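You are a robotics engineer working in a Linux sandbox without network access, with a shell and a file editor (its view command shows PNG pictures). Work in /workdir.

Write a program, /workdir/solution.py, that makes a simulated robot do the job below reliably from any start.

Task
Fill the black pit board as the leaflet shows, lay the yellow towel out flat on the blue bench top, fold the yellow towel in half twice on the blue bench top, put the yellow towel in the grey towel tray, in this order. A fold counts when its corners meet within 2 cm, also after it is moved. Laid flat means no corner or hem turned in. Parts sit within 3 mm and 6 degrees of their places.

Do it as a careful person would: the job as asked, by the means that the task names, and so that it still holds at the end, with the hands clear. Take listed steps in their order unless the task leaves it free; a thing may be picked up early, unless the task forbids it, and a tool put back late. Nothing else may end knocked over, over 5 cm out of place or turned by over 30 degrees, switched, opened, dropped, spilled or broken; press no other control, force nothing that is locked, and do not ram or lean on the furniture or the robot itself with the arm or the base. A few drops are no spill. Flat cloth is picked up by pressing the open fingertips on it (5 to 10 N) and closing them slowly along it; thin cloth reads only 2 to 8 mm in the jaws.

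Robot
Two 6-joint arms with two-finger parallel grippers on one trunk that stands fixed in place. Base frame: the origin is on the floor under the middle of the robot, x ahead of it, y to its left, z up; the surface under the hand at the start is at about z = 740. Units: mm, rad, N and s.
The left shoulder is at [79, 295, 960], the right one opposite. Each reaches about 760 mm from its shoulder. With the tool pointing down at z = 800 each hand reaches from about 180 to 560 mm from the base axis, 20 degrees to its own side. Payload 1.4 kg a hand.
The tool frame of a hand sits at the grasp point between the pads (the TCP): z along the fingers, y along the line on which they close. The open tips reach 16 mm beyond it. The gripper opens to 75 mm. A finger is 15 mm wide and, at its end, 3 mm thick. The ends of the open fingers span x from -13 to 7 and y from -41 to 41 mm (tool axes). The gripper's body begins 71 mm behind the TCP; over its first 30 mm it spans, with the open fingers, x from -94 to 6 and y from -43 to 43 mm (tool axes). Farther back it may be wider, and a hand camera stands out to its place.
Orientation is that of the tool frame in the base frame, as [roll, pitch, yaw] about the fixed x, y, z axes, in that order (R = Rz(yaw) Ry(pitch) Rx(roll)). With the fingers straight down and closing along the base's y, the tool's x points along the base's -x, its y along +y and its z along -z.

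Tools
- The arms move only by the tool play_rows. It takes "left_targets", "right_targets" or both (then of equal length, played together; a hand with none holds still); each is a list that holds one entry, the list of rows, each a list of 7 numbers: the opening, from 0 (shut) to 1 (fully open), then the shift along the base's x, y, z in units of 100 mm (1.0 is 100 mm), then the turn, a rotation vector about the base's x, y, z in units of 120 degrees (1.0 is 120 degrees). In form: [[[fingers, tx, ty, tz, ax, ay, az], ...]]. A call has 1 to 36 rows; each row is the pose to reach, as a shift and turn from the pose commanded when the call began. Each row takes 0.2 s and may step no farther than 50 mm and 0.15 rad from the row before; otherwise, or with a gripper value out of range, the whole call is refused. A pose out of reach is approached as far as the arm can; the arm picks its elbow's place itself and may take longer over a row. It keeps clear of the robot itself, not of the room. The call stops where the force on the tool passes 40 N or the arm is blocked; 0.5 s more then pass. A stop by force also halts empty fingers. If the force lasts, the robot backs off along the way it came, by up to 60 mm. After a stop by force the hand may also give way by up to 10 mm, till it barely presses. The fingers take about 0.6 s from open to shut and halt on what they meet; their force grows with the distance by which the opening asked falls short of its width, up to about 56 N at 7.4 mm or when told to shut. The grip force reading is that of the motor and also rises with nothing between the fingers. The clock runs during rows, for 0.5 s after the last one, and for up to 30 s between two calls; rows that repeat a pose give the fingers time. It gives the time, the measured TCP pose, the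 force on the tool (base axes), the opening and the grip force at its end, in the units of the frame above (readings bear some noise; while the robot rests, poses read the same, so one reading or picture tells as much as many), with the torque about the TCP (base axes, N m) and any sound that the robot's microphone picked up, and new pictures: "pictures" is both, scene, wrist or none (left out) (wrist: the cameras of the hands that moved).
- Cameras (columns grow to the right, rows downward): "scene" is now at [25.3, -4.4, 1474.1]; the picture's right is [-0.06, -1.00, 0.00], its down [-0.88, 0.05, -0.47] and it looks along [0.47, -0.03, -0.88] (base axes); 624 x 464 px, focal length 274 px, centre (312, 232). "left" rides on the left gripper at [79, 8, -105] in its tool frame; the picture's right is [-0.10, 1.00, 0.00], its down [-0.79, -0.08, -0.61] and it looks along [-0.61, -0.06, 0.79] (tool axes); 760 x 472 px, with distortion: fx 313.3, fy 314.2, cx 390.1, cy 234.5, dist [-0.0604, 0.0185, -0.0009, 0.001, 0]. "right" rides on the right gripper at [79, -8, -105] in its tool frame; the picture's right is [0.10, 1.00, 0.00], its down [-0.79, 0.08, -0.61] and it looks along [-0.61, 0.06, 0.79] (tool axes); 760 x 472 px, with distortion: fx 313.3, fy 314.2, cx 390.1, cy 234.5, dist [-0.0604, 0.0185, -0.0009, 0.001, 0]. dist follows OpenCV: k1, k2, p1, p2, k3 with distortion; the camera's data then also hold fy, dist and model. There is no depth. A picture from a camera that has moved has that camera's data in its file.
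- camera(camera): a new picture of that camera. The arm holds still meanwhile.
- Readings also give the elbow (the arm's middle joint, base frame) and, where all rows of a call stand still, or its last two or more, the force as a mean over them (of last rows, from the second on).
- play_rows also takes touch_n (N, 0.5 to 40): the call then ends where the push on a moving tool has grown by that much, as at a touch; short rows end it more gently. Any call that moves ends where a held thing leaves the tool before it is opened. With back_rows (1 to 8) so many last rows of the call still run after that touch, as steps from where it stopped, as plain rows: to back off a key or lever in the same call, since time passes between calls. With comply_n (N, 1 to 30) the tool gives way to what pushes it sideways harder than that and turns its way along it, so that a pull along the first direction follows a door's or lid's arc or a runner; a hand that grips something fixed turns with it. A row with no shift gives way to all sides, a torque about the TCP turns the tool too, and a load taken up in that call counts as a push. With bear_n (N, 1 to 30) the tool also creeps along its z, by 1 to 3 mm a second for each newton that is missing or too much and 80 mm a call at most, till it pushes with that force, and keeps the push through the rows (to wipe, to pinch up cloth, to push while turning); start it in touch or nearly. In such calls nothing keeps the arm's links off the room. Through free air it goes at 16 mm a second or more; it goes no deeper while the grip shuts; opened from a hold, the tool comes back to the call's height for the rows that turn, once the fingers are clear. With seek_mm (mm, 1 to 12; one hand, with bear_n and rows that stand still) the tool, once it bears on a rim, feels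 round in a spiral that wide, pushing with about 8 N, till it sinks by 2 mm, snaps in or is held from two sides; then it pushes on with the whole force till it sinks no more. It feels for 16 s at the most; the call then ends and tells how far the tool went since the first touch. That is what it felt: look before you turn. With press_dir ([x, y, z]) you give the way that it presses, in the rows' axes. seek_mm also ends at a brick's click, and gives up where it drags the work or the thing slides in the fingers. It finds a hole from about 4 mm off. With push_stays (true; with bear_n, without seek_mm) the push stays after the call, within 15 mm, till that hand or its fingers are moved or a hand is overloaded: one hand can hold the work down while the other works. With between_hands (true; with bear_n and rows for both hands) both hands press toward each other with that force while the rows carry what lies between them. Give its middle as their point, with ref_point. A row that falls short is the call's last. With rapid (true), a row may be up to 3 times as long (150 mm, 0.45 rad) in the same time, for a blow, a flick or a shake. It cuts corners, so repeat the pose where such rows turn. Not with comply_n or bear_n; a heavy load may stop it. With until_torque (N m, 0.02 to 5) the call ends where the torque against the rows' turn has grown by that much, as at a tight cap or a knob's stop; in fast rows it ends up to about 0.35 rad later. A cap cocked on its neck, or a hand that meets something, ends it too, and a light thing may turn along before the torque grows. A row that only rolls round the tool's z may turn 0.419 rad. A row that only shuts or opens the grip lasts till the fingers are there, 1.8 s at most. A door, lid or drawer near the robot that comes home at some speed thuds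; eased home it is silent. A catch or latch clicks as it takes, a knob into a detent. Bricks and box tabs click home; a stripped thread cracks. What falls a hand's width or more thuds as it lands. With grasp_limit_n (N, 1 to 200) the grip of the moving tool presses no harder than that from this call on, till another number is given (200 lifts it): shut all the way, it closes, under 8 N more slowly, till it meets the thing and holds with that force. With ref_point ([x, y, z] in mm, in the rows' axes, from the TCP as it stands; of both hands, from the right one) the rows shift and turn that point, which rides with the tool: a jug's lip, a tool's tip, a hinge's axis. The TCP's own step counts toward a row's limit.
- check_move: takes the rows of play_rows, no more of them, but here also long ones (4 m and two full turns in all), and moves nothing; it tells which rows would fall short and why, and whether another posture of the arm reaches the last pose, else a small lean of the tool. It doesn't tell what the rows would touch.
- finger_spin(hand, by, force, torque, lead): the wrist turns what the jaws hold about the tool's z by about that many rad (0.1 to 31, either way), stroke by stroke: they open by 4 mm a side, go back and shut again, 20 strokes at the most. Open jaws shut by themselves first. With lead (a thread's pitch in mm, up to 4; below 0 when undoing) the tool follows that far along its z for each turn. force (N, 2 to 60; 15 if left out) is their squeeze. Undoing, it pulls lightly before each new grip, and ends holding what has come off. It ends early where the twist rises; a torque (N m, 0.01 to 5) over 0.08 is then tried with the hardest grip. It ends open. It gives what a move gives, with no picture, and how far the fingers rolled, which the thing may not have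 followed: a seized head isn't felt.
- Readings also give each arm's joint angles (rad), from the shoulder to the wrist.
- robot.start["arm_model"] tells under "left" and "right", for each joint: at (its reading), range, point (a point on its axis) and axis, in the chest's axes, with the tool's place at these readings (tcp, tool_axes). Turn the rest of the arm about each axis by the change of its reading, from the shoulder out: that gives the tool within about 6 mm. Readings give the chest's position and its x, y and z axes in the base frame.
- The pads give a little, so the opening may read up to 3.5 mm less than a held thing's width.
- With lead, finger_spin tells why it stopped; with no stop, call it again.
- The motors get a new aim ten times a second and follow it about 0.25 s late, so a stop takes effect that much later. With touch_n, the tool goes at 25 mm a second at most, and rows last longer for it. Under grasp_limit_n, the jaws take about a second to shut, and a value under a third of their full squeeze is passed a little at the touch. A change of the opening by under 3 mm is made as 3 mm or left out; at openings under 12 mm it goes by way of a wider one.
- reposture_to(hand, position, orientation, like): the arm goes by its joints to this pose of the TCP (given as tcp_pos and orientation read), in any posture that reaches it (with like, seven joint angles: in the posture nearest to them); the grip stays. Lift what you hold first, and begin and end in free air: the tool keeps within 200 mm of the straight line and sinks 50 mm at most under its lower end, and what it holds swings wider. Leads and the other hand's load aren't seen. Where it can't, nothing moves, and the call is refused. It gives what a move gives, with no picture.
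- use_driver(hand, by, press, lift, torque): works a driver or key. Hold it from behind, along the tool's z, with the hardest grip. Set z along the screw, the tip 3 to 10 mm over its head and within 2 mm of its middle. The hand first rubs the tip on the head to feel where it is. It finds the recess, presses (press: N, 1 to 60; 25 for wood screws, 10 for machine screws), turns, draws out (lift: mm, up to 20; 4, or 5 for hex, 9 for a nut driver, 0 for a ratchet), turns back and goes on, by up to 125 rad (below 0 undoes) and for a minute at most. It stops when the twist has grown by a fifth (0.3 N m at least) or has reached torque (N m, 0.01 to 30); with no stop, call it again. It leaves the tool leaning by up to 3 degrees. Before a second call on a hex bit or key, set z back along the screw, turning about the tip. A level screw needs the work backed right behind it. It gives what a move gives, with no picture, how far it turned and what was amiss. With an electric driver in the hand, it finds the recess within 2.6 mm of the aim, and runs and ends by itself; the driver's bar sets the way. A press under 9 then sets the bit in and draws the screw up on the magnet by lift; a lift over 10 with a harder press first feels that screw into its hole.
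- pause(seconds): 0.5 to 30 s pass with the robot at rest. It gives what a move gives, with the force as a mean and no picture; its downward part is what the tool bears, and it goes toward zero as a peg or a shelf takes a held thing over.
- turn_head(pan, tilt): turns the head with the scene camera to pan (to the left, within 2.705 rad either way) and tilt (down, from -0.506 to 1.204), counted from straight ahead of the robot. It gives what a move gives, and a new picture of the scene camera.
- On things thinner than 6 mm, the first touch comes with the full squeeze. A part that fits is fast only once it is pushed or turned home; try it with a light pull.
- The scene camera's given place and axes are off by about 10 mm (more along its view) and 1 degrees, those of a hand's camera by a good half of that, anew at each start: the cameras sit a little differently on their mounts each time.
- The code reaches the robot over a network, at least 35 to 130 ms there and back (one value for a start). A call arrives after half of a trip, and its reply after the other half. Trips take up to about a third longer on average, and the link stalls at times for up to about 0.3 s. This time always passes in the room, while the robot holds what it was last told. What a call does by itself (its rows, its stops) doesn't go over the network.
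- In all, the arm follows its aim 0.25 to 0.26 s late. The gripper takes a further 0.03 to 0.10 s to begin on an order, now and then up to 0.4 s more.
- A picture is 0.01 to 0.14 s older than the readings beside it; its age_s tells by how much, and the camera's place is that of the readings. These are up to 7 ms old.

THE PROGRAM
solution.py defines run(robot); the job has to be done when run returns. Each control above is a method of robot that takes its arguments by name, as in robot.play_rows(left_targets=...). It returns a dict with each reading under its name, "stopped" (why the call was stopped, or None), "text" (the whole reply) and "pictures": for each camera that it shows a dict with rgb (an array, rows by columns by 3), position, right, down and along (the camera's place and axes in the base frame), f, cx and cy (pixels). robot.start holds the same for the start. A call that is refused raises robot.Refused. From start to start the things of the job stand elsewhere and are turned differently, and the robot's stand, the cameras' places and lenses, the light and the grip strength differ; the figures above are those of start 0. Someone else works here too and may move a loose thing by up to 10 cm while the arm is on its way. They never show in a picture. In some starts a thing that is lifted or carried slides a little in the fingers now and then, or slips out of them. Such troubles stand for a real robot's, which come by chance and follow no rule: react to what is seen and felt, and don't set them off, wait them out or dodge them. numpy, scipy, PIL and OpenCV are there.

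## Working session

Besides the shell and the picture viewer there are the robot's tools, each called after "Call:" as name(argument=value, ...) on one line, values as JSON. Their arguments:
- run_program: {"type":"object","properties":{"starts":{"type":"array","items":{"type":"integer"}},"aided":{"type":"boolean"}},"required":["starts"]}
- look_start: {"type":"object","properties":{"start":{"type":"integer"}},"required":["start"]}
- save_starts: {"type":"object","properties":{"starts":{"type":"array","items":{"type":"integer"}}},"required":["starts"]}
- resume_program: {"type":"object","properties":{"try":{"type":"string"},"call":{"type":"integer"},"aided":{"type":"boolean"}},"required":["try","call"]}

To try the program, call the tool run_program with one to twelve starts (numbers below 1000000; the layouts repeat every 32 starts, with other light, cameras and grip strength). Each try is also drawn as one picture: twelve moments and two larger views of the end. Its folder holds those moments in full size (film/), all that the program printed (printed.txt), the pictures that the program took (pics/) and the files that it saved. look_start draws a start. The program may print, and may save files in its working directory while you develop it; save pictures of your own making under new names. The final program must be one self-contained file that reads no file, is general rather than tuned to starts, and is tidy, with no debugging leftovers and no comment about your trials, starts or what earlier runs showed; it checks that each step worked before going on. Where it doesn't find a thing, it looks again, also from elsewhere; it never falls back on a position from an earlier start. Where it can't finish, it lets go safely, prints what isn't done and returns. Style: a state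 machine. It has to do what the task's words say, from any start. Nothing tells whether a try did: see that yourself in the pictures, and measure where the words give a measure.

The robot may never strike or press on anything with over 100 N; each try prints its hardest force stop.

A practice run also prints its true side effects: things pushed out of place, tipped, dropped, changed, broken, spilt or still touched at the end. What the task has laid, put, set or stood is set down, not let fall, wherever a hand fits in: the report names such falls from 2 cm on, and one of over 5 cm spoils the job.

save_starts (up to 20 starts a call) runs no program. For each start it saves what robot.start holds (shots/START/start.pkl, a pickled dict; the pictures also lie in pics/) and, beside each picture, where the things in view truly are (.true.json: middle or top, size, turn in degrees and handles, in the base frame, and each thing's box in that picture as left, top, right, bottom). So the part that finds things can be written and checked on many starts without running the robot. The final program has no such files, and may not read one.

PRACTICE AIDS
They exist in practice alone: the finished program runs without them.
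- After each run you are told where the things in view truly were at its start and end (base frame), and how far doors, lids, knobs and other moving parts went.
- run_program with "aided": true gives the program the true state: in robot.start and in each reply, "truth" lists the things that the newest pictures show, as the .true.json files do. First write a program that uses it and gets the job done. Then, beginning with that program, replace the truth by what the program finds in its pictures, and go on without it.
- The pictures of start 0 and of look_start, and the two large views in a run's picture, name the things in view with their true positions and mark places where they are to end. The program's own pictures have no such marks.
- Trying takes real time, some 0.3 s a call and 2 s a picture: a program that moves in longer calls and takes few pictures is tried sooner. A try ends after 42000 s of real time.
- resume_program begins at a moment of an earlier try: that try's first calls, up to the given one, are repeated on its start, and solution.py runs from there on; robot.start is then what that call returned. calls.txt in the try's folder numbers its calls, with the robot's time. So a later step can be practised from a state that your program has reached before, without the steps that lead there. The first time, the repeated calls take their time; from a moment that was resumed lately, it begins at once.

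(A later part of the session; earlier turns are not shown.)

```bash
cd /workdir; cat src/40_models.py src/45_finding.py
```

```text
# ---------------------------------------------------------------- the things and their shapes

BENCH_BLUE, BLACK, IVORY = (100, 120, 146), (42, 42, 42), (195, 190, 178)
RED, BLUE, BRASS = (160, 35, 32), (38, 68, 135), (150, 120, 50)
ORANGE, GREEN, GREY, YELLOW = (200, 90, 20), (35, 105, 45), (165, 165, 165), (190, 155, 45)
STEEL, WHITE, PAPER, TRAY_GREY = (160, 155, 150), (225, 218, 210), (180, 176, 170), (118, 116, 112)
MIRRORED, CHROME, ANY_BACKDROP = (85, 95, 110), (132, 122, 112), (130, 130, 140)

CAMERA_MOUNT = {
    "left": pose([79.2, 7.7, -104.3], rotm([-0.4964, -0.5474, 1.6017])),
    "right": pose([79.2, -7.7, -103.8], rotm([-0.5335, -0.4838, 1.4152])),
}


def finger_pieces(colour):
    knee = [[7.3, 6.7, -12.2], [7.3, 1.0, -12.2], [-21.0, 0.2, -2.4], [-17.0, 4.2, -2.4]]
    tip = [[6.5, 2.5, 15.8], [5.4, 0.1, 16.4], [-5.2, 0.0, 15.8], [-5.2, 1.5, 15.8]]
    root = [[8.3, 20.6, -48.0], [-43.0, 1.8, -27.2], [8.3, 22, -55], [8.3, 2, -55], [-56, 3, -55], [-56, 20, -55]]
    return {s: [Solid(np.array(knee + end) * [1, s, 1], colour) for end in (tip, root)] for s in (1, -1)}


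FINGER_MASKS = finger_pieces(None)
FINGERS = finger_pieces(BLACK)
PALM = [block((-94, 10), (-75, 75), (-90, -46))]


def gripper(T, width, fingers=FINGER_MASKS):
    """The gripper at tool pose T as (solids, pose) pairs."""
    return [(PALM, T)] + [(fingers[s], T @ pose([0, s * width / 2, 0])) for s in (1, -1)]


PLATE, PEG_TOP, WIDE_PEG_TOP, TUBE_TOP = 14.0, 38.5, 30.5, 46.0


def board_solids():
    rims = ((0.75, 2), (0, 4), (0, 12), (1.5, PLATE))
    plate = [[i * (118 - b), j * (74 - b), z] for b, z in rims for i in (-1, 1) for j in (-1, 1)]
    solids = [Solid(plate, BLACK), turned([(17.8, PLATE), (17.8, 28), (15.3, WIDE_PEG_TOP)], IVORY, (0, -38))]
    for x, colour in ((-84, RED), (84, BLUE)):
        for y in (-40, 40):
            solids.append(turned([(27, PLATE), (27, PLATE + 0.2)], colour, (x, y)))
            solids.append(turned([(12, PLATE), (12, 36), (9.5, PEG_TOP)], IVORY, (x, y)))
    tubes = ((-38, ORANGE), (0, GREEN), (38, GREY))
    return solids + [turned([(12, PLATE), (12, TUBE_TOP)], colour, (x, 42)) for x, colour in tubes]


def nut_solids(colour):
    """A flange and a hexagon whose flats face the nut's x."""
    corners = rings([(20.9, 5), (20.9, 17.3)], 6, turn=rad(30))
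    return [turned([(23, 0), (23, 5)], colour), Solid(np.vstack([corners, rings([(17.5, 20)], 36)]), colour)]


def socket_solids():
    return [
        turned([(25, 0), (25, 27)], MIRRORED, traced=False),
        turned([(24.9, 27), (24.9, 27.3)], STEEL),
        turned([(16, 27.3), (16, 42)], STEEL),
        block((-6.3, 6.3), (-6.3, 6.3), (42, 42.2), (20, 20, 20)),
    ]


def marker_solids():
    barrel = turned([(6.4, 0), (7.4, 1.5), (7.4, 88.3)], ORANGE, sides=24)
    return [barrel, turned([(7.9, 88.3), (7.9, 124), (6.4, 126)], WHITE, sides=24)]


def valve_tool_solids():
    handle = turned([(5.2, 0), (6.7, 2), (6.7, 59), (4.7, 62)], GREEN, sides=24)
    return [handle, turned([(1.8, 62), (1.8, 90)], STEEL, sides=12)]


def tester_solids():
    head = turned([(6.5, 107.7), (8.6, 114), (8.6, 121), (5, 126.5), (2, 128)], BLACK, sides=24)
    barrel = Solid(rings([(4.9, 0.5), (4.9, 107.7)], 24), CHROME, shiny=True)
    clip = Solid(block((-2, 2), (4, 8.5), (63, 101)).points, CHROME, shiny=True)
    nipple = moved(turned([(4, 7), (4, 15)], BRASS, sides=12), pose([0, 0, 117], rx(rad(90))))
    return [barrel, clip, nipple, head]


def tray_solids():
    def slab(bottom, top):
        return np.vstack([rings([(9, bottom), (9, top)], 16, (i * 104, j * 99)) for i in (-1, 1) for j in (-1, 1)])

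    return [Solid(slab(0, 24.5), MIRRORED, traced=False), Solid(slab(24.5, 25), TRAY_GREY)]


def tray_walls():
    along_y = [block((side * 109, side * 113), (-108, 108), (0, 25)) for side in (1, -1)]
    return along_y + [block((-113, 113), (side * 104, side * 108), (0, 25)) for side in (1, -1)]


def leaflet_solids():
    """A sheet that leans back over its foot; its x points away from the reader."""
    sheet = [[x + d, y, z] for x, z in ((-96.5, 0), (43.5, 265)) for y in (-210, 210) for d in (0, 3)]
    return [Solid(sheet, PAPER), block((-93, 96.5), (-210, 210), (0, 2), PAPER)]


BENCH_TOP = [block((-350, 350), (-650, 650), (-0.5, 0), BENCH_BLUE)]
WALLS = [block((350, 450), (-2000, 2000), (-700, 1500)), block((-1500, 450), (650, 750), (-700, 1500))]
TRAY_WALLS = tray_walls()
DECK = [block((-78, 161), (-426, 426), (867, 868), BLACK)]
SHOULDERS = [block((-200, 95), (side * 230, side * 520), (869, 960)) for side in (1, -1)]
PLATFORM = [block((-300, 172), (-440, 440), (798, 870)), block((-300, 120), (-200, 200), (0, 798))]
HEAD_POLE = [block((-90, 60), (-60, 60), (860, 1520))]


class Thing:
    """A rigid thing, and its pose once it has been seen.

    At rest it has the pose `lying` on the bench, turned any way; it looks the same after a turn by `period`.
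    """

    def __init__(self, name, solids, period=360, lying=pose()):
        self.name, self.solids, self.period, self.lying = name, solids, rad(period), lying
        self.T = None
        points = apply(lying, np.vstack([solid.points for solid in solids]))
        self.radius, self.height = norm(points[:, :2], axis=1).max(), points[:, 2].max()

    def at(self, p, turn):
        return pose(at_height(p, BENCH), rz(turn)) @ self.lying

    def spot(self, T=None):
        """Where it rests and how it is turned."""
        foot = (self.T if T is None else T) @ inv(self.lying)
        return at_height(foot[:3, 3], BENCH), bearing(foot[:3, 0])

    def middle(self, T=None):
        return apply((self.T if T is None else T) @ inv(self.lying), [0, 0, self.height / 2])


class Ring(Thing):
    """A nut or the socket: it goes over a peg and is held from above, clear of its flange."""

    def __init__(self, name, solids, period, width, flange, pegs, peg_top):
        super().__init__(name, solids, period)
        self.width, self.flange, self.depth, self.clear = width, flange, peg_top - PLATE, 50
        self.seats, self.seat = [np.array([x, y, PLATE]) for x, y in pegs], None
        centres = rings([(self.radius - 10, 10), (width / 2 - 8, self.height - 10)], 8)
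        self.balls = np.c_[centres, np.full(16, 10)]


class Pen(Thing):
    """A tool that stands in a tube; its z runs from its lower to its upper end, past two places to hold it."""

    def __init__(self, name, solids, width, grips, tube):
        self.length = max(solid.high[2] for solid in solids)
        super().__init__(name, solids, 360, pose([-self.length / 2, 0, width / 2], ry(rad(90))))
        self.width, self.grips, self.depth = width, grips, TUBE_TOP - PLATE
        self.clear = self.length - grips[1] + 22
        self.seats, self.seat = [np.array([tube, 42, PLATE])], None
        self.balls = np.array([[0, 0, z, width / 2] for z in np.linspace(width / 2, self.length - 6, 12)])


def kit():
    """The loose parts in the order of the leaflet."""
    nuts = [
        Ring(f"{name} wheel nut", nut_solids(colour), 60, 36, 5, [(x, -40), (x, 40)], PEG_TOP)
        for name, colour, x in (("red", RED, -84), ("blue", BLUE, 84))
        for _ in range(2)
    ]
    return nuts + [
        Ring("socket", socket_solids(), 90, 32, 27.3, [(0, -38)], WIDE_PEG_TOP),
        Pen("valve tool", valve_tool_solids(), 13, (14, 51), 0),
        Pen("paint marker", marker_solids(), 15, (28, 72), -38),
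        Pen("pressure tester", tester_solids(), 12, (28, 68), 38),
    ]
# ---------------------------------------------------------------- finding things on the bench

TONE_WEIGHTS = np.array([0.7, 1.0, 1.0], np.float32)


def unhidden(view, things):
    """The mask of the pixels in which none of the things stands before the bench."""
    v, u = np.mgrid[1 : view.size[1] : 3, 1 : view.size[0] : 3]
    rays = view.rays(np.dstack([u, v])).reshape(-1, 3)
    free = (np.isinf(first_hit(things, view.eye, rays)[0]) & (rays[:, 2] < -0.2)).reshape(u.shape)
    free = cv2.erode(free.astype(np.float32), np.ones((3, 3)))
    return cv2.resize(free, tuple(view.size), interpolation=cv2.INTER_LINEAR)


def bench_tone(view, free):
    """The tone of the bench top in this picture."""
    grid = np.mgrid[300:820:8, -460:420:8, 0:1].reshape(3, -1).T + [0, 0, BENCH]
    uv = view.project(grid)
    uv = uv[view.shows(uv) & ((grid - view.eye) @ view.T[:3, 2] > 30)].round().astype(int)
    tones = view.tones[uv[:, 1], uv[:, 0]][free[uv[:, 1], uv[:, 0]] > 0.5]
    blueness = tones[:, 2] - tones[:, 1]
    if len(tones) < 50:
        return tone(BENCH_BLUE)
    return np.median(tones[abs(blueness - np.percentile(blueness, 85)) < 0.06], axis=0)


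class Plan:
    """What a picture shows of a level rectangle, seen from straight above: x runs down the rows, y along them."""

    def __init__(self, view, low, high, z, cell):
        self.low, self.z, self.cell = np.array(low[:2], float), z, cell
        x, y = np.mgrid[low[0] : high[0] : cell, low[1] : high[1] : cell]
        self.points = np.dstack([x, y, np.full(x.shape, z)])
        self.uv = view.project(self.points)
        self.seen = view.shows(self.uv, 1) & ((self.points - view.eye) @ view.T[:3, 2] > 30)
        self.view = view

    def of(self, image):
        return self.view.sample(image, self.uv)

    def point(self, row, column):
        return np.r_[self.low + self.cell * np.array([row, column]), self.z]


def stencil(thing, turn, cell):
    """How a thing differs from the bench when seen from above, and the cells that count."""
    n = int(thing.radius / cell) + 4
    x, y = np.mgrid[-n : n + 1, -n : n + 1] * cell
    eye = np.array([0, 0, BENCH + 5000])
    rays = unit(np.dstack([x, y, np.full(x.shape, BENCH)]).reshape(-1, 3) - eye)
    tones = first_hit([(thing.solids, thing.at([0, 0], turn))], eye, rays)[2].reshape(x.shape + (3,))
    window = cv2.dilate((~np.isnan(tones[..., 0])).astype(np.float32), np.ones((5, 5)))
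    difference = np.nan_to_num(tones - tone(BENCH_BLUE)).astype(np.float32) * TONE_WEIGHTS
    return cv2.GaussianBlur(difference, (0, 0), 0.8), window


def likely_spots(view, thing, free, low, high, count=4):
    """Resting poses at which the colours match a thing's; (score, pose) pairs, the best first."""
    cell = 6.0 if thing.radius > 100 else 3.0
    rim = thing.radius + 5 * cell
    plan = Plan(view, np.array(low[:2]) - rim, np.array(high[:2]) + rim, BENCH + thing.height / 2, cell)
    towel = cv2.dilate(cv2.erode(yellow(view).astype(np.float32), np.ones((5, 5))), np.ones((11, 11)))
    valid = (plan.of(free * (towel < 0.5)) > 0.5) * plan.seen.astype(np.float32)
    found = (plan.of(view.tones) - bench_tone(view, free)).astype(np.float32) * TONE_WEIGHTS * valid[..., None]
    power = (found**2).sum(2)
    turns = [0.0] if thing.radius < 30 else np.arange(0, thing.period - 0.01, rad(10))
    scores = []
    for turn in turns:
        wanted, window = stencil(thing, turn, cell)
        own = (wanted**2).sum(2)
        common = cv2.matchTemplate(found, wanted, cv2.TM_CCORR)
        total = cv2.matchTemplate(np.dstack([power, valid]), np.dstack([window, own]), cv2.TM_CCORR)
        scores.append(2 * common / (total + 0.3 * own.sum()))
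    best, which = np.max(scores, axis=0), np.argmax(scores, axis=0)
    half, spots = len(window) // 2, []
    for _ in range(count):
        row, column = np.unravel_index(best.argmax(), best.shape)
        if best[row, column] > 0.25:
            spots.append((best[row, column], thing.at(plan.point(row + half, column + half), turns[which[row, column]])))
        cv2.circle(best, (int(column), int(row)), int(min(thing.radius * 1.5, 50) / cell), 0, -1)
    return spots


def resting_fit(view, thing, T, either_way=True):
    """Fit a thing that rests on the bench near T; a pen may lie the other way round."""
    place, turn = thing.spot(T)
    spread, turns = [15, 15, 2, 0.7, 0.7, 15], np.radians([-4, 0, 4])
    if isinstance(thing, Pen):
        spread, turns = [1, 15, 15, 15, 1.0, 0.5], np.r_[turns, turns + math.pi] if either_way else turns
    if isinstance(thing, Ring):
        turns = np.arange(0, thing.period - 0.01, rad(15))
    reach = min(60, (32 if isinstance(thing, Pen) else 14) * view.focal[0] / norm(place - view.eye))
    guesses = slide(view, thing.solids, [thing.at(place, turn + t) for t in turns], reach, BENCH_BLUE)
    fits = []
    for _, guess in guesses[:3] or [(0, T)]:
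        middle = view.on_plane(view.project(thing.middle(guess)), BENCH + thing.height / 2)
        start = thing.at(middle, thing.spot(guess)[1])
        fits.append(Fit([view], thing.solids, start, spread, reaches=(6, 4, 3, 2), behind=BENCH_BLUE))
    return max(fits, key=lambda fit: fit.share)


class Scene:
    """What is known of the bench and the things on it."""

    def __init__(self):
        self.bench, self.leaflet = Thing("bench", BENCH_TOP), Thing("leaflet", leaflet_solids())
        self.board, self.tray = Thing("pit board", board_solids()), Thing("tray", tray_solids(), 180)
        self.towel, self.heap, self.parts = None, None, kit()

    def seated(self):
        return [part for part in self.parts if part.seat is not None]

    def things(self, *but):
        """All that has been seen, as (solids, pose) pairs."""
        for part in self.seated():
            part.T = self.board.T @ part.seat
        known = [self.board, self.tray, self.leaflet, self.heap, *self.parts]
        return [(DECK, pose())] + [(t.solids, t.T) for t in known if t and t.T is not None and t not in but]

    def obstacles(self, *but):
        walls = [] if self.bench.T is None else [(WALLS, self.bench.T)]
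        things = [(TRAY_WALLS if solids is self.tray.solids else solids, T) for solids, T in self.things(*but)]
        return things + [(PLATFORM + HEAD_POLE, pose())] + walls

    def bounds(self):
        return self.bench.T[:2, 3] - BENCH_HALF, self.bench.T[:2, 3] + BENCH_HALF

    def open_bench(self, view, *but):
        """The mask of the pixels that should show bare bench."""
        free = unhidden(view, view.things + self.things(*but))
        v, u = np.mgrid[1 : view.size[1] : 3, 1 : view.size[0] : 3]
        on_top = (abs(view.on_plane(np.dstack([u, v]), BENCH) - self.bench.T[:3, 3])[..., :2] < BENCH_HALF).all(2)
        return free * cv2.resize(cv2.erode(on_top.astype(np.float32), np.ones((3, 3))), tuple(view.size))

    def find_bench(self, view):
        """Find the bench top; gives the view's pose, set right by that level rectangle and the robot's deck."""
        bare, view = view.among([(SHOULDERS, pose())]), view.among(self.things() + [(PLATFORM, pose())])
        free = unhidden(view, view.things)
        blue = norm((view.tones - bench_tone(view, free))[..., 1:], axis=2) < 0.13
        mask = cv2.morphologyEx((blue & (free > 0.5)).astype(np.uint8), cv2.MORPH_OPEN, np.ones((5, 5)))
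        rim = max(cv2.findContours(mask, cv2.RETR_EXTERNAL, cv2.CHAIN_APPROX_NONE)[0], key=len, default=[])
        if len(rim) < 400:
            raise Trouble("the bench top is not to be seen")
        hull, cut = cv2.convexHull(rim), cv2.erode(free, np.ones((21, 21))) < 0.5
        outer = [p for p in rim[:, 0].tolist() if cv2.pointPolygonTest(hull, p, True) < 1.5 and not cut[p[1], p[0]]]
        rays, seen = view.rays(outer), view.on_plane(rim[:, 0], BENCH)
        guess = pose([seen[:, 0].max() - BENCH_HALF[0], (seen[:, 1].max() + seen[:, 1].min()) / 2, BENCH])

        def misses(d):
            T = nudged(guess, d)
            eye, along = apply(inv(T), view.eye), rays @ T[:3, :3]
            outside = (abs(eye - along * eye[2] / along[:, 2:])[:, :2] - BENCH_HALF).max(1)
            return np.r_[outside / 3, d[2] / 10, d[3:] / rad(0.5)]

        rough = nudged(guess, least_squares(misses, np.zeros(6), loss="soft_l1", x_scale="jac").x)
        fit = Fit([view], BENCH_TOP, rough, [5, 5, 5, 0.3, 0.3, 0.3], reaches=(3, 2), behind=(120, 120, 120))
        if fit.share < 0.4:
            raise Trouble("the bench's edges are unclear")
        levelled = pose(UP * BENCH) @ inv(fit.T) @ view.T
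        bare.T = pose(at_height(view.eye, levelled[2, 3]), levelled[:3, :3])
        deck = Fit([bare], DECK, pose(), [12, 12, 0.1, 0.03, 0.03, 0.03], None, (10, 8, 5, 3, 2), (110, 110, 110))
        T = shifted(bare.T, -deck.T[:3, 3])
        self.bench.T = pose(at_height(T[:3, 3] - levelled[:3, 3], BENCH))
        return T

    def find(self, view, thing, near=None, within=130, least=0.6):
        """Look for a resting thing in a view, all over the bench or near a point; gives its outline's fit."""
        but = [thing, *self.seated()] if thing is self.board else [thing]
        low, high = self.bounds() if near is None else (near[:2] - within, near[:2] + within)
        spots = likely_spots(view, thing, self.open_bench(view, *but), low, high, 6 if thing is self.tray else 3)
        if near is not None:
            spots.sort(key=lambda spot: norm(thing.spot(spot[1])[0] - near) / 400 - spot[0])
        turns = (0, math.pi / 2) if thing is self.tray else (0,)
        for _, T in spots:
            fits = [resting_fit(view.among(self.things(*but)), thing, T @ pose(R=rz(turn))) for turn in turns]
            fit = max(fits, key=lambda fit: fit.share)
            if fit.share > least and fit.count > 20:
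                return fit
        return None

    def find_leaflet(self, view):
        view, solids = view.among(self.things(self.leaflet)), self.leaflet.solids
        behind = self.board.spot()[0] + [250, 0, 0]
        guesses = [pose(behind + [0, y, 0], rz(rad(turn))) for y in (-160, 0, 160) for turn in (-8, 0, 8)]
        fit = resting_fit(view, self.leaflet, slide(view, solids, guesses, 50, BENCH_BLUE)[0][1])
        if fit.share < 0.4:
            raise Trouble("the leaflet is not to be seen")
        self.leaflet.T = fit.T

    def find_towel(self, view):
        """Note the towel's rim, and where it is in the way as a heap."""
        self.towel, self.heap = Patch.seen(view, *self.bounds()), None
        if self.towel:
            foot, top = self.towel.rim - self.towel.middle, UP * 65
            sectors = [np.vstack([s, 0.6 * s + top, 0 * top, top]) for s in np.array_split(0.9 * foot, 24)]
            self.heap = Thing("towel", [Solid(sector) for sector in sectors])
            self.heap.T = pose(self.towel.middle)

    def glimpse(self, view, parts):
        """Note the likeliest place of each part; a closer look has to confirm it."""
        for part in parts:
            part.T = None
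        free, taken = self.open_bench(view), []
        spots = [(*spot, part) for part in parts for spot in likely_spots(view, part, free, *self.bounds())]
        for score, T, part in sorted(spots, key=lambda spot: -spot[0]):
            balls = placed(T, part.balls)
            if score > 0.35 and part.T is None and all(gap_between(balls, other) > -8 for other in taken):
                part.T = T
                taken.append(balls)
```

```bash
cd /workdir; cat src/47_towel_sight.py src/50_arms.py
```

```text
# ---------------------------------------------------------------- seeing the towel

SHEET = 296.0
PACE = 2.0


def yellow(view):
    """How much each pixel looks like the towel, from 0 to 1."""
    red, blue = view.tones[..., 1], view.tones[..., 2]
    return np.clip((-blue - 0.15) / 0.5, 0, 1) * (red > -0.15) * (red < 0.2 - 0.3 * blue)


def area(polygon):
    return cv2.contourArea(polygon[:, :2].astype(np.float32))


class Patch:
    """The rim of the towel as a picture shows it: evenly spaced points, with the cloth to their left."""

    def __init__(self, ring):
        ring = ring[:: 1 if cv2.contourArea(ring[:, :2].astype(np.float32), True) > 0 else -1]
        ring = gaussian_filter1d(ring, 1.5, axis=0, mode="wrap")
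        run = np.r_[0, np.cumsum(norm(np.roll(ring, -1, 0) - ring, axis=1))]
        s = np.arange(0, run[-1], PACE)
        self.rim = np.c_[np.interp(s, run[:-1], ring[:, 0]), np.interp(s, run[:-1], ring[:, 1]), np.full(len(s), BENCH)]
        self.area = area(self.rim)
        moments = cv2.moments(self.rim[:, :2].astype(np.float32))
        self.middle = np.array([moments["m10"] / moments["m00"], moments["m01"] / moments["m00"], BENCH])

    @staticmethod
    def seen(view, low, high, z=BENCH + 4, cell=1.5):
        """The largest yellow patch within a rectangle, or None."""
        plan = Plan(view, low, high, z, cell)
        mask = ((plan.of(yellow(view).astype(np.float32)) > 0.5) & plan.seen).astype(np.uint8)
        mask = cv2.morphologyEx(mask, cv2.MORPH_OPEN, np.ones((3, 3)))
        rings = cv2.findContours(mask, cv2.RETR_EXTERNAL, cv2.CHAIN_APPROX_NONE)[0]
        ring = max((plan.points[ring[:, 0, 1], ring[:, 0, 0]] for ring in rings), key=area, default=None)
        return Patch(ring) if ring is not None and area(ring) > 2500 else None

    def depth(self, point):
        """How far a point lies inside the rim."""
        return cv2.pointPolygonTest(self.rim[:, :2].astype(np.float32), (float(point[0]), float(point[1])), True)

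    def turns(self, near, far):
        """How far the rim turns to the left at each point, judged by the stretches from near to far on both sides."""
        near, far = int(near / PACE), int(far / PACE)
        before = np.roll(self.rim, near, 0) - np.roll(self.rim, far, 0)
        after = np.roll(self.rim, -far, 0) - np.roll(self.rim, -near, 0)
        return np.arctan2(np.cross(before, after)[:, 2], (before * after).sum(1))

    def tips(self):
        """The indices of the rim's pointed places."""
        turns = self.turns(0, 16)
        return np.flatnonzero((turns == maximum_filter1d(turns, 15, mode="wrap")) & (turns > rad(40)))

    def inward(self, k):
        """The direction from a pointed place into the cloth."""
        return unit(self.rim[(k + 15) % len(self.rim)] + self.rim[k - 15] - 2 * self.rim[k])

    def hems(self):
        """Stretches of the rim that may be a whole hem, as (doubt, first index, last index), the likeliest first."""
        sharp, bends, choices = self.turns(0, 12), self.turns(0, 22), []
        for a, b in itertools.permutations(self.tips(), 2):
            stretch = np.arange(a, a + (b - a) % len(self.rim)) % len(self.rim)
            length, chord = len(stretch) * PACE, self.rim[b] - self.rim[a]
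            if 120 < norm(chord) < SHEET + 15 and length < 1.5 * SHEET:
                doubt = abs(length - SHEET + 12) / 30 + (length - norm(chord)) / 60
                doubt += 6 * (bends[stretch[12:-12]] ** 2).mean() + 4 * np.maximum(0, rad(75) - sharp[[a, b]]).sum()
                choices.append((doubt + 1.5 * (1 - unit(chord) @ level(rad(-45))), a, b))
        return sorted(choices)

    def quad(self):
        """The corners, anticlockwise, at which four straight sides fitted to the rim meet."""
        box = np.c_[cv2.boxPoints(cv2.minAreaRect(self.rim[:, :2].astype(np.float32))), np.full(4, BENCH)]
        box = np.array(sorted(box, key=lambda corner: bearing(corner - self.middle)))
        along, across = side_offsets(self.rim, box)
        lines = []
        for k in range(4):
            own = (abs(across).argmin(0) == k) & (abs(along[k] - 0.5) < 0.44)
            points = self.rim[own] if own.sum() > 4 else box[[k, (k + 1) % 4]]
            dx, dy, x, y = cv2.fitLine(points[:, :2].astype(np.float32), cv2.DIST_L2, 0, 0.01, 0.01).ravel()
            lines.append(np.cross([x, y, 1], [x + dx, y + dy, 1]))
        meets = np.cross(np.roll(lines, 1, 0), lines)
        return np.c_[meets[:, :2] / meets[:, 2:], np.full(4, BENCH)]

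    def flaw(self):
        """How far the rim and its four straight sides lie apart at the most."""
        corners = self.quad()
        return max(abs(side_offsets(self.rim, corners)[1].min(0)).max(), *(-self.depth(c) for c in corners))


def sides_of(corners):
    return np.roll(corners, -1, 0) - corners


def side_offsets(points, corners):
    """For each side of a polygon and each point: its share of the way along that side, and how far it lies inside."""
    sides, reach = sides_of(corners)[:, None], points - corners[:, None]
    return (reach * sides).sum(2) / (sides**2).sum(2), np.cross(unit(sides), reach)[..., 2]
# ---------------------------------------------------------------- the arms and their motion

FULL_OPENING = 75.0
JOINT_WEIGHTS = np.array([3.0, 3.0, 2.5, 1.5, 1.0, 0.8])


def finger_points():
    """Points on the left finger's skin, with its pad at y = 0."""
    points = []
    for z in (16, 10, 3, -5, -14, -24, -35, -46, -58, -70):
        edge, thin = (np.interp(-z, (-16, 2.4, 27, 55), v) for v in ((-5.5, -21, -43, -58), (2, 4.2, 10, 20)))
        thick = np.interp(-z, (-16, 12, 48), (3, 7, 22))
        shares = np.linspace(0, 1, 2 + int((8 - edge) / 14))
        points += [[edge + s * (8 - edge), thin + s * (thick - thin), z, 0] for s in shares]
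        points += [[edge, 0, z, 0], [8, 0, z, 0]]
    return np.array(points, float)


FINGER_BALLS = finger_points()
HAND_BALLS = np.array(
    [[x, y, -87, 21] for x in (-78, -44, -10) for y in (-27, 0, 27)]
    + [[-44, 0, -125, 47], [-44, 0, -166, 50], [25, 0, -115, 16], [55, 0, -115, 16], [87, 0, -115, 22]],
    float,
)


def hand_balls(width):
    finger = FINGER_BALLS + [0, width / 2, 0, 0]
    return np.vstack([finger, finger * [1, -1, 1, 1], HAND_BALLS])


def placed(T, balls):
    """Balls, given as rows of x, y, z and radius, moved by T."""
    return np.c_[apply(T, balls[:, :3]), balls[:, 3]]


def gap(balls, things, most=80.0):
    """The least distance between some balls and (solids, pose) pairs."""
    for solids, T in things:
        local = (balls[:, :3] - T[:3, 3]) @ T[:3, :3]
        low, high = (local - balls[:, 3:]).min(0), (local + balls[:, 3:]).max(0)
        for solid in solids:
            if np.maximum(low - solid.high, solid.low - high).max() < most:
                outside = (local @ solid.planes[:, :3].T + solid.planes[:, 3]).max(1)
                most = min(most, (outside - balls[:, 3]).min())
    return most


def gap_between(balls, others):
    return (cdist(balls[:, :3], others[:, :3]) - balls[:, 3:] - others[:, 3]).min()


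def between(A, B, share):
    turn = rotm(share * rotvec(B[:3, :3] @ A[:3, :3].T))
    return pose(A[:3, 3] + share * (B[:3, 3] - A[:3, 3]), turn @ A[:3, :3])


def strides(A, B):
    """How many rows at full speed lie between two poses."""
    d = offset(A, B)
    return max(norm(d[:3]) / 45, norm(d[3:]) / 0.135)


def line(A, B, steps=8):
    return [between(A, B, share) for share in np.linspace(0, 1, steps + 1)[1:]]


class Arm:
    """What an arm reads and was told, how its true pose differs from that, and what it holds."""

    def __init__(self, hand, reply):
        self.hand = hand
        self.offsets, self.sag, self.shift = np.zeros(6), np.full(3, rad(0.3)), np.zeros(3)
        self.mount = CAMERA_MOUNT[hand]
        self.opening, self.held, self.hold = FULL_OPENING, None, None
        self.note(reply)
        self.aim = self.read

    def note(self, reply):
        turn = Rotation.from_euler("xyz", reply[self.hand + "_orientation"]).as_matrix()
        self.read = pose(reply[self.hand + "_tcp_pos"], turn)
        self.angles = angles_for(self.hand, self.read)
        self.width = reply[self.hand + "_gripper_width"]
        self.force = np.array(reply[self.hand + "_ft_force"])

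    def slack(self, angles):
        """How far the true joint angles lie from the ones that are read."""
        return self.offsets + np.r_[0, self.sag * weight_torques(angles), 0, 0]

    def true(self, read):
        angles = angles_for(self.hand, read)
        return shifted(frames(self.hand, angles + self.slack(angles))[-1], self.shift)

    def angles_at(self, T):
        """The joint angles that are read at a true pose."""
        angles = angles_for(self.hand, shifted(T, -self.shift))
        return angles - self.slack(angles - self.slack(angles))

    def reading_at(self, T):
        return frames(self.hand, self.angles_at(T))[-1]

    @property
    def T(self):
        return self.true(self.read)

    def leeway(self, T):
        """How far the joints are from their limits at a true pose (rad)."""
        angles = self.angles_at(T)
        return min((angles - LOWEST).min(), (HIGHEST - angles).min())

    def distance(self, T):
        """How far the joints have to turn to get to a pose."""
        return norm((self.angles_at(T) - self.angles) * JOINT_WEIGHTS)

    def balls(self, T, width=None, loaded=True):
        """Balls that cover the arm, and what it holds, at a true pose."""
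        parts = [hand_balls(max(self.width, self.opening) if width is None else width)]
        if loaded and self.held is not None:
            parts.append(placed(self.hold, self.held.balls))
        base, elbow, wrist = (F[:3, 3] for F in frames(self.hand, angles_for(self.hand, T))[:3])
        links = [[*(elbow + s * (wrist - elbow)), 55] for s in (0, 0.25, 0.5, 0.75, 1)] + [[*(base + elbow) / 2, 55]]
        return np.vstack([placed(T, np.vstack(parts)), links])


class Rig:
    """Plays paths of true tool poses on the robot and takes its pictures."""

    def __init__(self, robot):
        self.robot = robot
        self.arms = {hand: Arm(hand, robot.start) for hand in SIDE}
        self.head_error = np.eye(4)

    def call(self, control, **arguments):
        try:
            reply = getattr(self.robot, control)(**arguments)
        except self.robot.Refused as refusal:
            raise Trouble(f"the robot refused a move: {refusal}")
        for arm in self.arms.values():
            if arm.hand + "_tcp_pos" in reply:
                arm.note(reply)
        return reply

    def play(self, paths, speed=1.0, rest=0, trust=0.0, **options):
        """Follow paths of equal length in step; tells why the robot stopped short, if it did.

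        With trust 1 the rows count from where the arms were read, which takes out their lag.
        """
        nodes = {}
        if any(arm.leeway(T) < -0.15 for arm in paths for T in paths[arm]):
            raise Trouble("a pose is out of reach")
        for arm, path in paths.items():
            arm.aim = between(arm.aim, arm.read, trust)
            nodes[arm] = [arm.aim] + [arm.reading_at(T) for T in path]
        lengths = np.max([[strides(A, B) for A, B in zip(n, n[1:])] for n in nodes.values()], axis=0)
        run = np.r_[0, np.cumsum(lengths + 1e-6)]
        count = max(1, math.ceil(run[-1] / speed - 0.01))
        marks = np.linspace(0, 1, count + 1)[1:]
        if count > 2:
            marks = np.cumsum(np.r_[0.5, np.ones(count - 1), 0.5]) / count
        places = np.interp(np.r_[marks, np.ones(rest)] * run[-1], run, np.arange(len(run)))
        rows = {arm: [pose_along(n, place) for place in places] for arm, n in nodes.items()}
        for first in range(0, len(places), 36):
            stopped = self.send({arm: r[first : first + 36] for arm, r in rows.items()}, **options)
            if stopped:
                return stopped
        return None

    def send(self, rows, openings=None, **options):
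        for arm, poses in rows.items():
            widths = openings[arm] if openings else [arm.opening] * len(poses)
            options[arm.hand + "_targets"] = [[as_row(arm.aim, T, w) for T, w in zip(poses, widths)]]
        stopped = self.call("play_rows", pictures="none", **options)["stopped"]
        for arm, poses in rows.items():
            arm.aim = arm.read if stopped else poses[-1]
        return stopped

    def straight(self, goals, speed=1.0, **options):
        return self.play({arm: line(arm.true(arm.aim), T) for arm, T in goals.items()}, speed, **options)

    def settle(self, goals, within=1.0, tries=3, speed=0.5):
        """Go straight to nearby poses and correct the lag of the soft joints."""
        for _ in range(tries):
            if all(norm(offset(arm.T, T) * [1, 1, 1, 60, 60, 60]) < within for arm, T in goals.items()):
                return
            if self.play({arm: line(arm.T, T) for arm, T in goals.items()}, speed, trust=1.0):
                raise Trouble("the arm met something")

    def grip(self, openings, rows=1, **options):
        """Set the jaws, in so many even steps."""
        steps = {arm: np.linspace(arm.opening, width, rows + 1)[1:] for arm, width in openings.items()}
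        for arm, width in openings.items():
            arm.opening = width
        return self.send({arm: [arm.aim] * rows for arm in openings}, steps, **options)

    def press(self, arms, force, rows, **options):
        """Creep down till the hands bear with a force; the aims are unknown until they lift again."""
        return self.send({arm: [arm.aim] * rows for arm in arms}, bear_n=force, press_dir=[0, 0, -1], **options)

    def ease_off(self, arm):
        """Take the load off a hand that presses, till it begins to rise."""
        height = arm.T[2, 3]
        for _ in range(6):
            if arm.T[2, 3] < height + 1:
                self.send({arm: [shifted(arm.aim, UP * 8)]})
        arm.aim = arm.read

    def lift(self, arms, height):
        """Raise hands that press on something, and take the aims from where they come to rest."""
        stopped = self.play({arm: [shifted(arm.true(arm.aim), UP * height)] for arm in arms}, 0.4)
        for arm in arms:
            arm.aim = arm.read
        return stopped

    def hand_view(self, arm):
        picture = self.call("camera", camera=arm.hand)["pictures"][arm.hand]
        return View(picture, arm.T @ arm.mount, gripper(arm.T, arm.width))

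    def head_view(self):
        picture = self.call("camera", camera="scene")["pictures"]["scene"]
        axes = Rotation.from_matrix(np.array([picture["right"], picture["down"], picture["along"]]).T).as_matrix()
        return View(picture, pose(picture["position"], axes) @ self.head_error)


def pose_along(nodes, place):
    k = min(int(place), len(nodes) - 2)
    return between(nodes[k], nodes[k + 1], place - k)


def as_row(start, T, width):
    turn = rotvec(T[:3, :3] @ start[:3, :3].T) / rad(120)
    return [float(v) for v in (min(1, max(0, width / FULL_OPENING)), *(T[:3, 3] - start[:3, 3]) / 100, *turn)]


def sweep(hand, A, B, steps=None):
    """The poses on the way from A to B when all joints turn evenly."""
    a, b = angles_for(hand, A), angles_for(hand, B)
    steps = steps or max(2, math.ceil(abs(b - a) @ [16, 16, 12, 7, 5, 4]))
    return [frames(hand, a + share * (b - a))[-1] for share in np.linspace(0, 1, steps + 1)[1:]]


def parked(hand):
    """A pose in which the arm hides nothing of the bench from the head."""
    return tool([280, 300 * SIDE[hand], 1300], 0, rad(90))
```

```bash
cd /workdir; cat src/60_moving.py src/90_job.py
```

```text
# ---------------------------------------------------------------- getting about without touching

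SIGHT_LINE = unit([-0.33, 0.0, 0.94])


def strain(arm, T):
    """How awkward a pose is for the arm; infinite where it cannot be held."""
    leeway, elbow = arm.leeway(T), arm.angles_at(T)[2]
    return math.inf if leeway < 0.04 or elbow < 0.6 else max(0, 0.3 - leeway) * 5 + max(0, 1.1 - elbow) * 4


def crowding(clearance, least=3.0):
    return math.inf if clearance < least else max(0, 12 - clearance) / 4


def least_costly(choices, surcharge):
    """The best of some (cost, ...) choices, or None; the surcharge is only reckoned for those that can win."""
    best = (math.inf,)
    for choice in sorted(choices, key=lambda choice: choice[0]):
        if choice[0] >= best[0]:
            break
        best = min(best, (choice[0] + surcharge(choice), *choice[1:]), key=lambda choice: choice[0])
    return best if best[0] < math.inf else None


def shortest_way(hand, poses, is_clear):
    """The poses along the shortest clear route from the first pose to the second, by way of the others."""
    angles = [angles_for(hand, T) * JOINT_WEIGHTS for T in poses]
    lengths, legs = cdist(angles, angles) + 0.05, {}
    while True:
        before = shortest_path(lengths, indices=0, return_predecessors=True)[1]
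        if before[1] < 0:
            return None
        route = [1]
        while route[0] != 0:
            route.insert(0, before[route[0]])
        for leg in zip(route, route[1:]):
            if leg not in legs:
                legs[leg] = sweep(hand, poses[leg[0]], poses[leg[1]])
                if not all(is_clear(T) for T in legs[leg]):
                    lengths[leg] = 0
                    break
        else:
            return [T for leg in zip(route, route[1:]) for T in legs[leg]]


def aside(hand):
    """Where an arm waits while the other works."""
    return tool([330, 290 if hand == "left" else -380, 1040], 0, rad(30))


class Mover:
    """Chooses poses and ways for the arms that keep clear of the scene and of each other."""

    def __init__(self, rig, scene):
        self.rig, self.scene, self.arms = rig, scene, rig.arms

    def other(self, arm):
        return self.arms[OTHER[arm.hand]]

    def room(self, arm, *but, other=True):
        """A function that gives the arm's clearance at a pose; with low, the fingers may be down at the bench."""
        things = self.scene.obstacles(arm.held, self.other(arm).held, *but)
        mate = self.other(arm).balls(self.other(arm).T) if other else None

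        def clearance(T, width=None, low=False, loaded=True):
            balls = arm.balls(T, width, loaded)
            heights = (balls[:, 2] - balls[:, 3])[balls[:, 3] > (15 if low else -1)] - BENCH
            most = min(75.0, heights.min())
            if T[0, 3] < 350:
                most = gap(arm.balls(arm.reading_at(T), width, False), [(PLATFORM, pose())], most)
            return gap(balls, things, min(most, gap_between(balls, mate)) if other else most)

        return clearance

    def way(self, arm, goal, margin, but=()):
        """The shortest clear way through a few raised poses; a tight start or end is left as fast as can be."""
        clearance, start = self.room(arm, *but), arm.true(arm.aim)
        ends = [(T, clearance(T)) for T in (start, goal)]
        vias = [shifted(T, [-0.2 * rise, 0, rise]) for T in (start, goal) for rise in (30, 70, 130, 210)]
        vias += [shifted(start, UP * 50), start @ pose([0, 0, -50])]
        halfway = sweep(arm.hand, start, goal, 2)[0]
        vias += [shifted(halfway, [dx, 0, rise]) for dx in (-70, 0, 70) for rise in (40, 110, 200)]
        vias += [aside(arm.hand), tool([380, 180 * SIDE[arm.hand], 1000], 0, rad(20))]
        poses = [start, goal] + [T for T in vias if arm.leeway(T) > 0.02]
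        for grace in (0, 50):

            def is_clear(T):
                gone = [max(0, norm(offset(E, T) * [1, 1, 1, 100, 100, 100]) - grace) for E, _ in ends]
                return clearance(T) > min(margin, *(left - 1 - grace / 20 + d / 5 for (_, left), d in zip(ends, gone)))

            way = shortest_way(arm.hand, poses, is_clear)
            if way:
                return way
        raise Trouble("there is no clear way for the arm")

    def travel(self, arm, goal, margin=25, but=(), rest=1):
        other = self.other(arm)
        if not other.held and gap_between(arm.balls(goal), other.balls(other.T)) < 60:
            self.step_aside(other)
        if self.rig.play({arm: self.way(arm, goal, margin, but)}, 0.75 if arm.held else 1.0, rest, trust=0.5):
            raise Trouble("the arm was stopped on its way")

    def step_aside(self, arm):
        if norm(arm.T[:3, 3] - aside(arm.hand)[:3, 3]) > 40:
            if self.rig.play({arm: self.way(arm, aside(arm.hand), 25)}, trust=0.5):
                raise Trouble("the arm was stopped on its way")

    def park(self):
        """Raise both arms out of the head's sight."""
        ways = {arm: self.way(arm, parked(hand), 25) for hand, arm in self.arms.items()}
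        count = max(len(way) for way in ways.values())
        ways = {arm: [pose_along([arm.T] + way, s) for s in np.linspace(0, len(way), count + 1)[1:]] for arm, way in ways.items()}
        if self.rig.play(ways, trust=0.5):
            raise Trouble("the arms were stopped on their way up")

    def viewpoints(self, arm, target, distances, leans=(-20, 0, 15, 30, 45), margin=30):
        """Poses from which the hand's camera sees a point, the handiest first."""
        clearance, choices = self.room(arm, other=False), []
        for k, distance in enumerate(distances):
            for lean, heading in itertools.product(leans, range(-160, 161, 20)):
                T = tool(target, rad(heading), rad(lean))
                T = shifted(T, -T[:3, :3] @ (arm.mount[:3, 3] + distance * SIGHT_LINE))
                angles = arm.angles_at(T)
                if angles[2] > 0.85 and arm.leeway(T) > 0.08:
                    choices.append((arm.distance(T) + abs(lean - 15) / 30 + abs(angles[5]) + k, T))
        for _, T in sorted(choices, key=lambda choice: choice[0]):
            eye = apply(T, arm.mount[:3, 3])
            blocked = first_hit(self.scene.things(), eye, unit(target - eye)[None])[0][0] < norm(target - eye) - 60
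            if not blocked and clearance(T) > margin:
                yield T

    def look_at(self, arm, target, distances, **options):
        """A picture of a point from the hand's camera, or None where the arm cannot get a view."""
        for T in self.viewpoints(arm, target, distances, **options):
            self.travel(arm, T)
            return self.rig.hand_view(arm)
        return None

    def refit_board(self, view, spread=(6, 6, 5, 1.2, 1.2, 1.2), reach=30):
        """The board's outline in a hand's picture, starting from where it was last seen."""
        board, view = self.scene.board, view.among(self.scene.things(self.scene.board, *self.scene.seated()))
        solids = board.solids + [moved(s, part.seat) for part in self.scene.seated() for s in part.solids]
        guesses = [board.T]
        if reach:
            tries = [board.T @ pose([0, 0, z], rz(rad(a))) for a, z in ((0, 0), (-4, 0), (4, 0), (0, 14), (0, -14))]
            guesses = [T for _, T in slide(view, solids, tries, reach, BENCH_BLUE)[:1]]
        fits = [Fit([view], solids, T, spread, board.T, (10, 6, 4, 3, 2), BENCH_BLUE) for T in guesses]
        return fits[0] if fits and fits[0].share > 0.6 and fits[0].count > 50 else None

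    def find_board(self, first):
        """Find the board again from farther off; gives the view that shows it."""
        board = self.scene.board
        for arm, distances in ((first, (340, 400, 280)), (self.other(first), (400, 480, 560))):
            view = self.look_at(arm, board.middle(), distances, margin=50)
            fit = view and self.refit_board(view, (40, 40, 8, 2, 2, 10), 60)
            if view and not fit:
                fit = self.scene.find(view, board, board.spot()[0], least=0.5)
            if fit:
                board.T = fit.T
                return view
        raise Trouble("the board is not to be seen")


# ---------------------------------------------------------------- calibration


def find_mount(rig, arm):
    """Where the hand's camera really sits, from the outline of the fingers in its picture."""
    view = rig.hand_view(arm)
    view.T, view.things = CAMERA_MOUNT[arm.hand], []
    solids = [moved(s, pose([0, side * arm.width / 2, 0])) for side in (1, -1) for s in FINGERS[side]] + PALM
    guesses = [pose(-view.T[:3, 2] * d) for d in range(-30, 36, 5)]
    guess = pose(slide(view, solids, guesses, 50, ANY_BACKDROP)[0][1][:3, 3])
    fit = Fit([view], solids, guess, [8, 8, 10, 0.3, 0.3, 0.3], pose(), (12, 8, 5, 3, 2), ANY_BACKDROP)
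    if fit.share < 0.6:
        raise Trouble("the fingers are unclear in the hand's picture")
    arm.mount = inv(fit.T) @ view.T


def board_sightings(mover, arm, count=6):
    """See the board from poses that differ widely; (reading, board in the tool frame, weights) for each."""
    board = mover.scene.board
    poses = list(mover.viewpoints(arm, board.middle(), (290, 350, 420, 500, 580, 660), range(0, 76, 15), 60))
    angles = np.array([angles_for(arm.hand, T) for T in poses]) * [1.5, 1.5, 1, 1, 1, 0.5]
    nearness = np.array([np.clip(1.5 - norm(T[:3, 3] - board.middle()) / 500, 0.2, 1) for T in poses])
    chosen = [0]
    while len(chosen) < min(count + 3, len(poses)):
        chosen.append((cdist(angles, angles[chosen]).min(1) * nearness).argmax())
    planned, spare, sightings = chosen[:count], chosen[count:], []
    while planned:
        k = min(planned, key=lambda k: arm.distance(poses[k]))
        planned.remove(k)
        mover.travel(arm, poses[k], margin=60, rest=2)
        fit = mover.refit_board(mover.rig.hand_view(arm), (40, 40, 40, 6, 6, 6), 90)
        if fit and fit.count > 100:
            weights = np.linalg.cholesky(inv(fit.cov / 4 + np.diag([0.3] * 3 + [0.001] * 3) ** 2)).T
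            sightings.append((arm.read, inv(arm.T) @ fit.T, weights))
        elif spare:
            planned.append(spare.pop(0))
    if len(sightings) < 2:
        raise Trouble("the board was not seen well enough to calibrate the arm")
    return sightings


def calibrate(arm, sightings, board):
    """Find the joint offsets, the sag and the shift of an arm that make its sightings agree with the head's."""

    def residuals(x):
        arm.offsets, arm.sag, arm.shift = rad(2.5) * x[:6], rad(0.3) + rad(0.12) * x[6:9], [12, 9, 4] * x[9:12]
        twist, misses = pose(R=rotm(rad(0.25) * x[12:])), [x]
        for read, relative, weights in sightings:
            miss = weights @ offset(arm.true(read) @ twist @ relative, board.T)
            misses.append(miss / (1 + miss @ miss / 60) ** 0.25)
        return np.concatenate(misses)

    x = least_squares(residuals, np.zeros(15), max_nfev=25).x
    misses = residuals(x)[len(x) :]
    if np.median(abs(misses)) > 3:
        raise Trouble(f"the sightings of the {arm.hand} hand do not agree")
    arm.mount = pose(R=rotm(rad(0.25) * x[12:])) @ arm.mount
    return misses
# ---------------------------------------------------------------- the job as a state machine

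SETBACKS_ALLOWED = 12


class Job:
    """Each state does one step, checks it and gives the state that follows."""

    def __init__(self, robot):
        self.rig, self.scene = Rig(robot), Scene()
        self.mover = Mover(self.rig, self.scene)
        self.handler, self.folder = Handler(self.mover), Folder(self.mover)
        self.arms = self.rig.arms
        self.stage = self.get_ready
        self.setbacks = 0

    def run(self):
        state = self.stage
        while state:
            try:
                state = state()
            except Trouble as trouble:
                print(f"Setback: {trouble}.")
                self.setbacks += 1
                state = self.recover if self.setbacks <= SETBACKS_ALLOWED else self.give_up

    def must_find(self, view, thing, near=None, least=0.5):
        fit = self.scene.find(view, thing, near, least=least)
        if not fit:
            raise Trouble(f"the {thing.name} is not to be seen")
        return fit.T

    def survey(self):
        """Look at all things from the head."""
        self.mover.park()
        scene, view = self.scene, self.rig.head_view()
        if scene.board.T is None:
            scene.board.T = self.must_find(view, scene.board)
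        else:
            seen = scene.find(view, scene.board, scene.board.spot()[0], least=0.5)
            if seen and norm(seen.T[:2, 3] - scene.board.T[:2, 3]) > 10:
                scene.board.T = seen.T
        scene.find_leaflet(view)
        scene.find_towel(view)
        scene.tray.T = self.must_find(view, scene.tray, least=0.5)
        scene.glimpse(view, [part for part in scene.parts if part.seat is None])

    def align_head(self):
        """Correct the head camera's pose by the bench top and the robot's deck."""
        self.rig.head_error = np.eye(4)
        view = self.rig.head_view()
        self.rig.head_error = inv(view.T) @ self.scene.find_bench(view)

    def get_ready(self):
        self.mover.park()
        self.rig.call("turn_head", pan=0.04 * self.setbacks * (-1) ** self.setbacks, tilt=1.05)
        for arm in self.arms.values():
            find_mount(self.rig, arm)
        self.scene.board.T = None
        self.align_head()
        self.survey()
        return self.calibrate_arms

    def calibrate_arms(self):
        for hand in ("right", "left"):
            arm = self.arms[hand]
            calibrate(arm, board_sightings(self.mover, arm), self.scene.board)
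            self.mover.travel(arm, parked(hand), rest=0)
        self.stage = self.fill_board
        return self.stage

    def fill_board(self):
        loose = [part for part in self.scene.parts if part.seat is None]
        if not loose:
            return self.check_board
        self.handler.seat(self.handler.fetch(loose[0]))
        return self.fill_board

    def check_board(self):
        for part in self.handler.astray(self.scene.seated()):
            part.seat = part.T = None
        if len(self.scene.seated()) < len(self.scene.parts):
            raise Trouble("a part is not in its place")
        return None

    def recover(self):
        """Put down what the hands hold, look at everything anew and take up the stage again."""
        self.free_hands()
        if self.stage != self.get_ready:
            self.survey()
        return self.stage

    def free_hands(self):
        for arm in self.arms.values():
            if arm.held and arm.width < arm.held.width - 5:
                arm.held = None
        holding = [arm for arm in self.arms.values() if arm.held]
        if len(holding) == 2:
            self.rig.grip({holding[0]: holding[0].held.width + 2 * PLAY}, grasp_limit_n=200)
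            holding.pop(0).held = None
        for arm in holding:
            self.handler.put_aside(arm)
        self.rig.grip({arm: 50 for arm in self.arms.values()}, grasp_limit_n=200)

    def give_up(self):
        return None


def run(robot):
    Job(robot).run()
```

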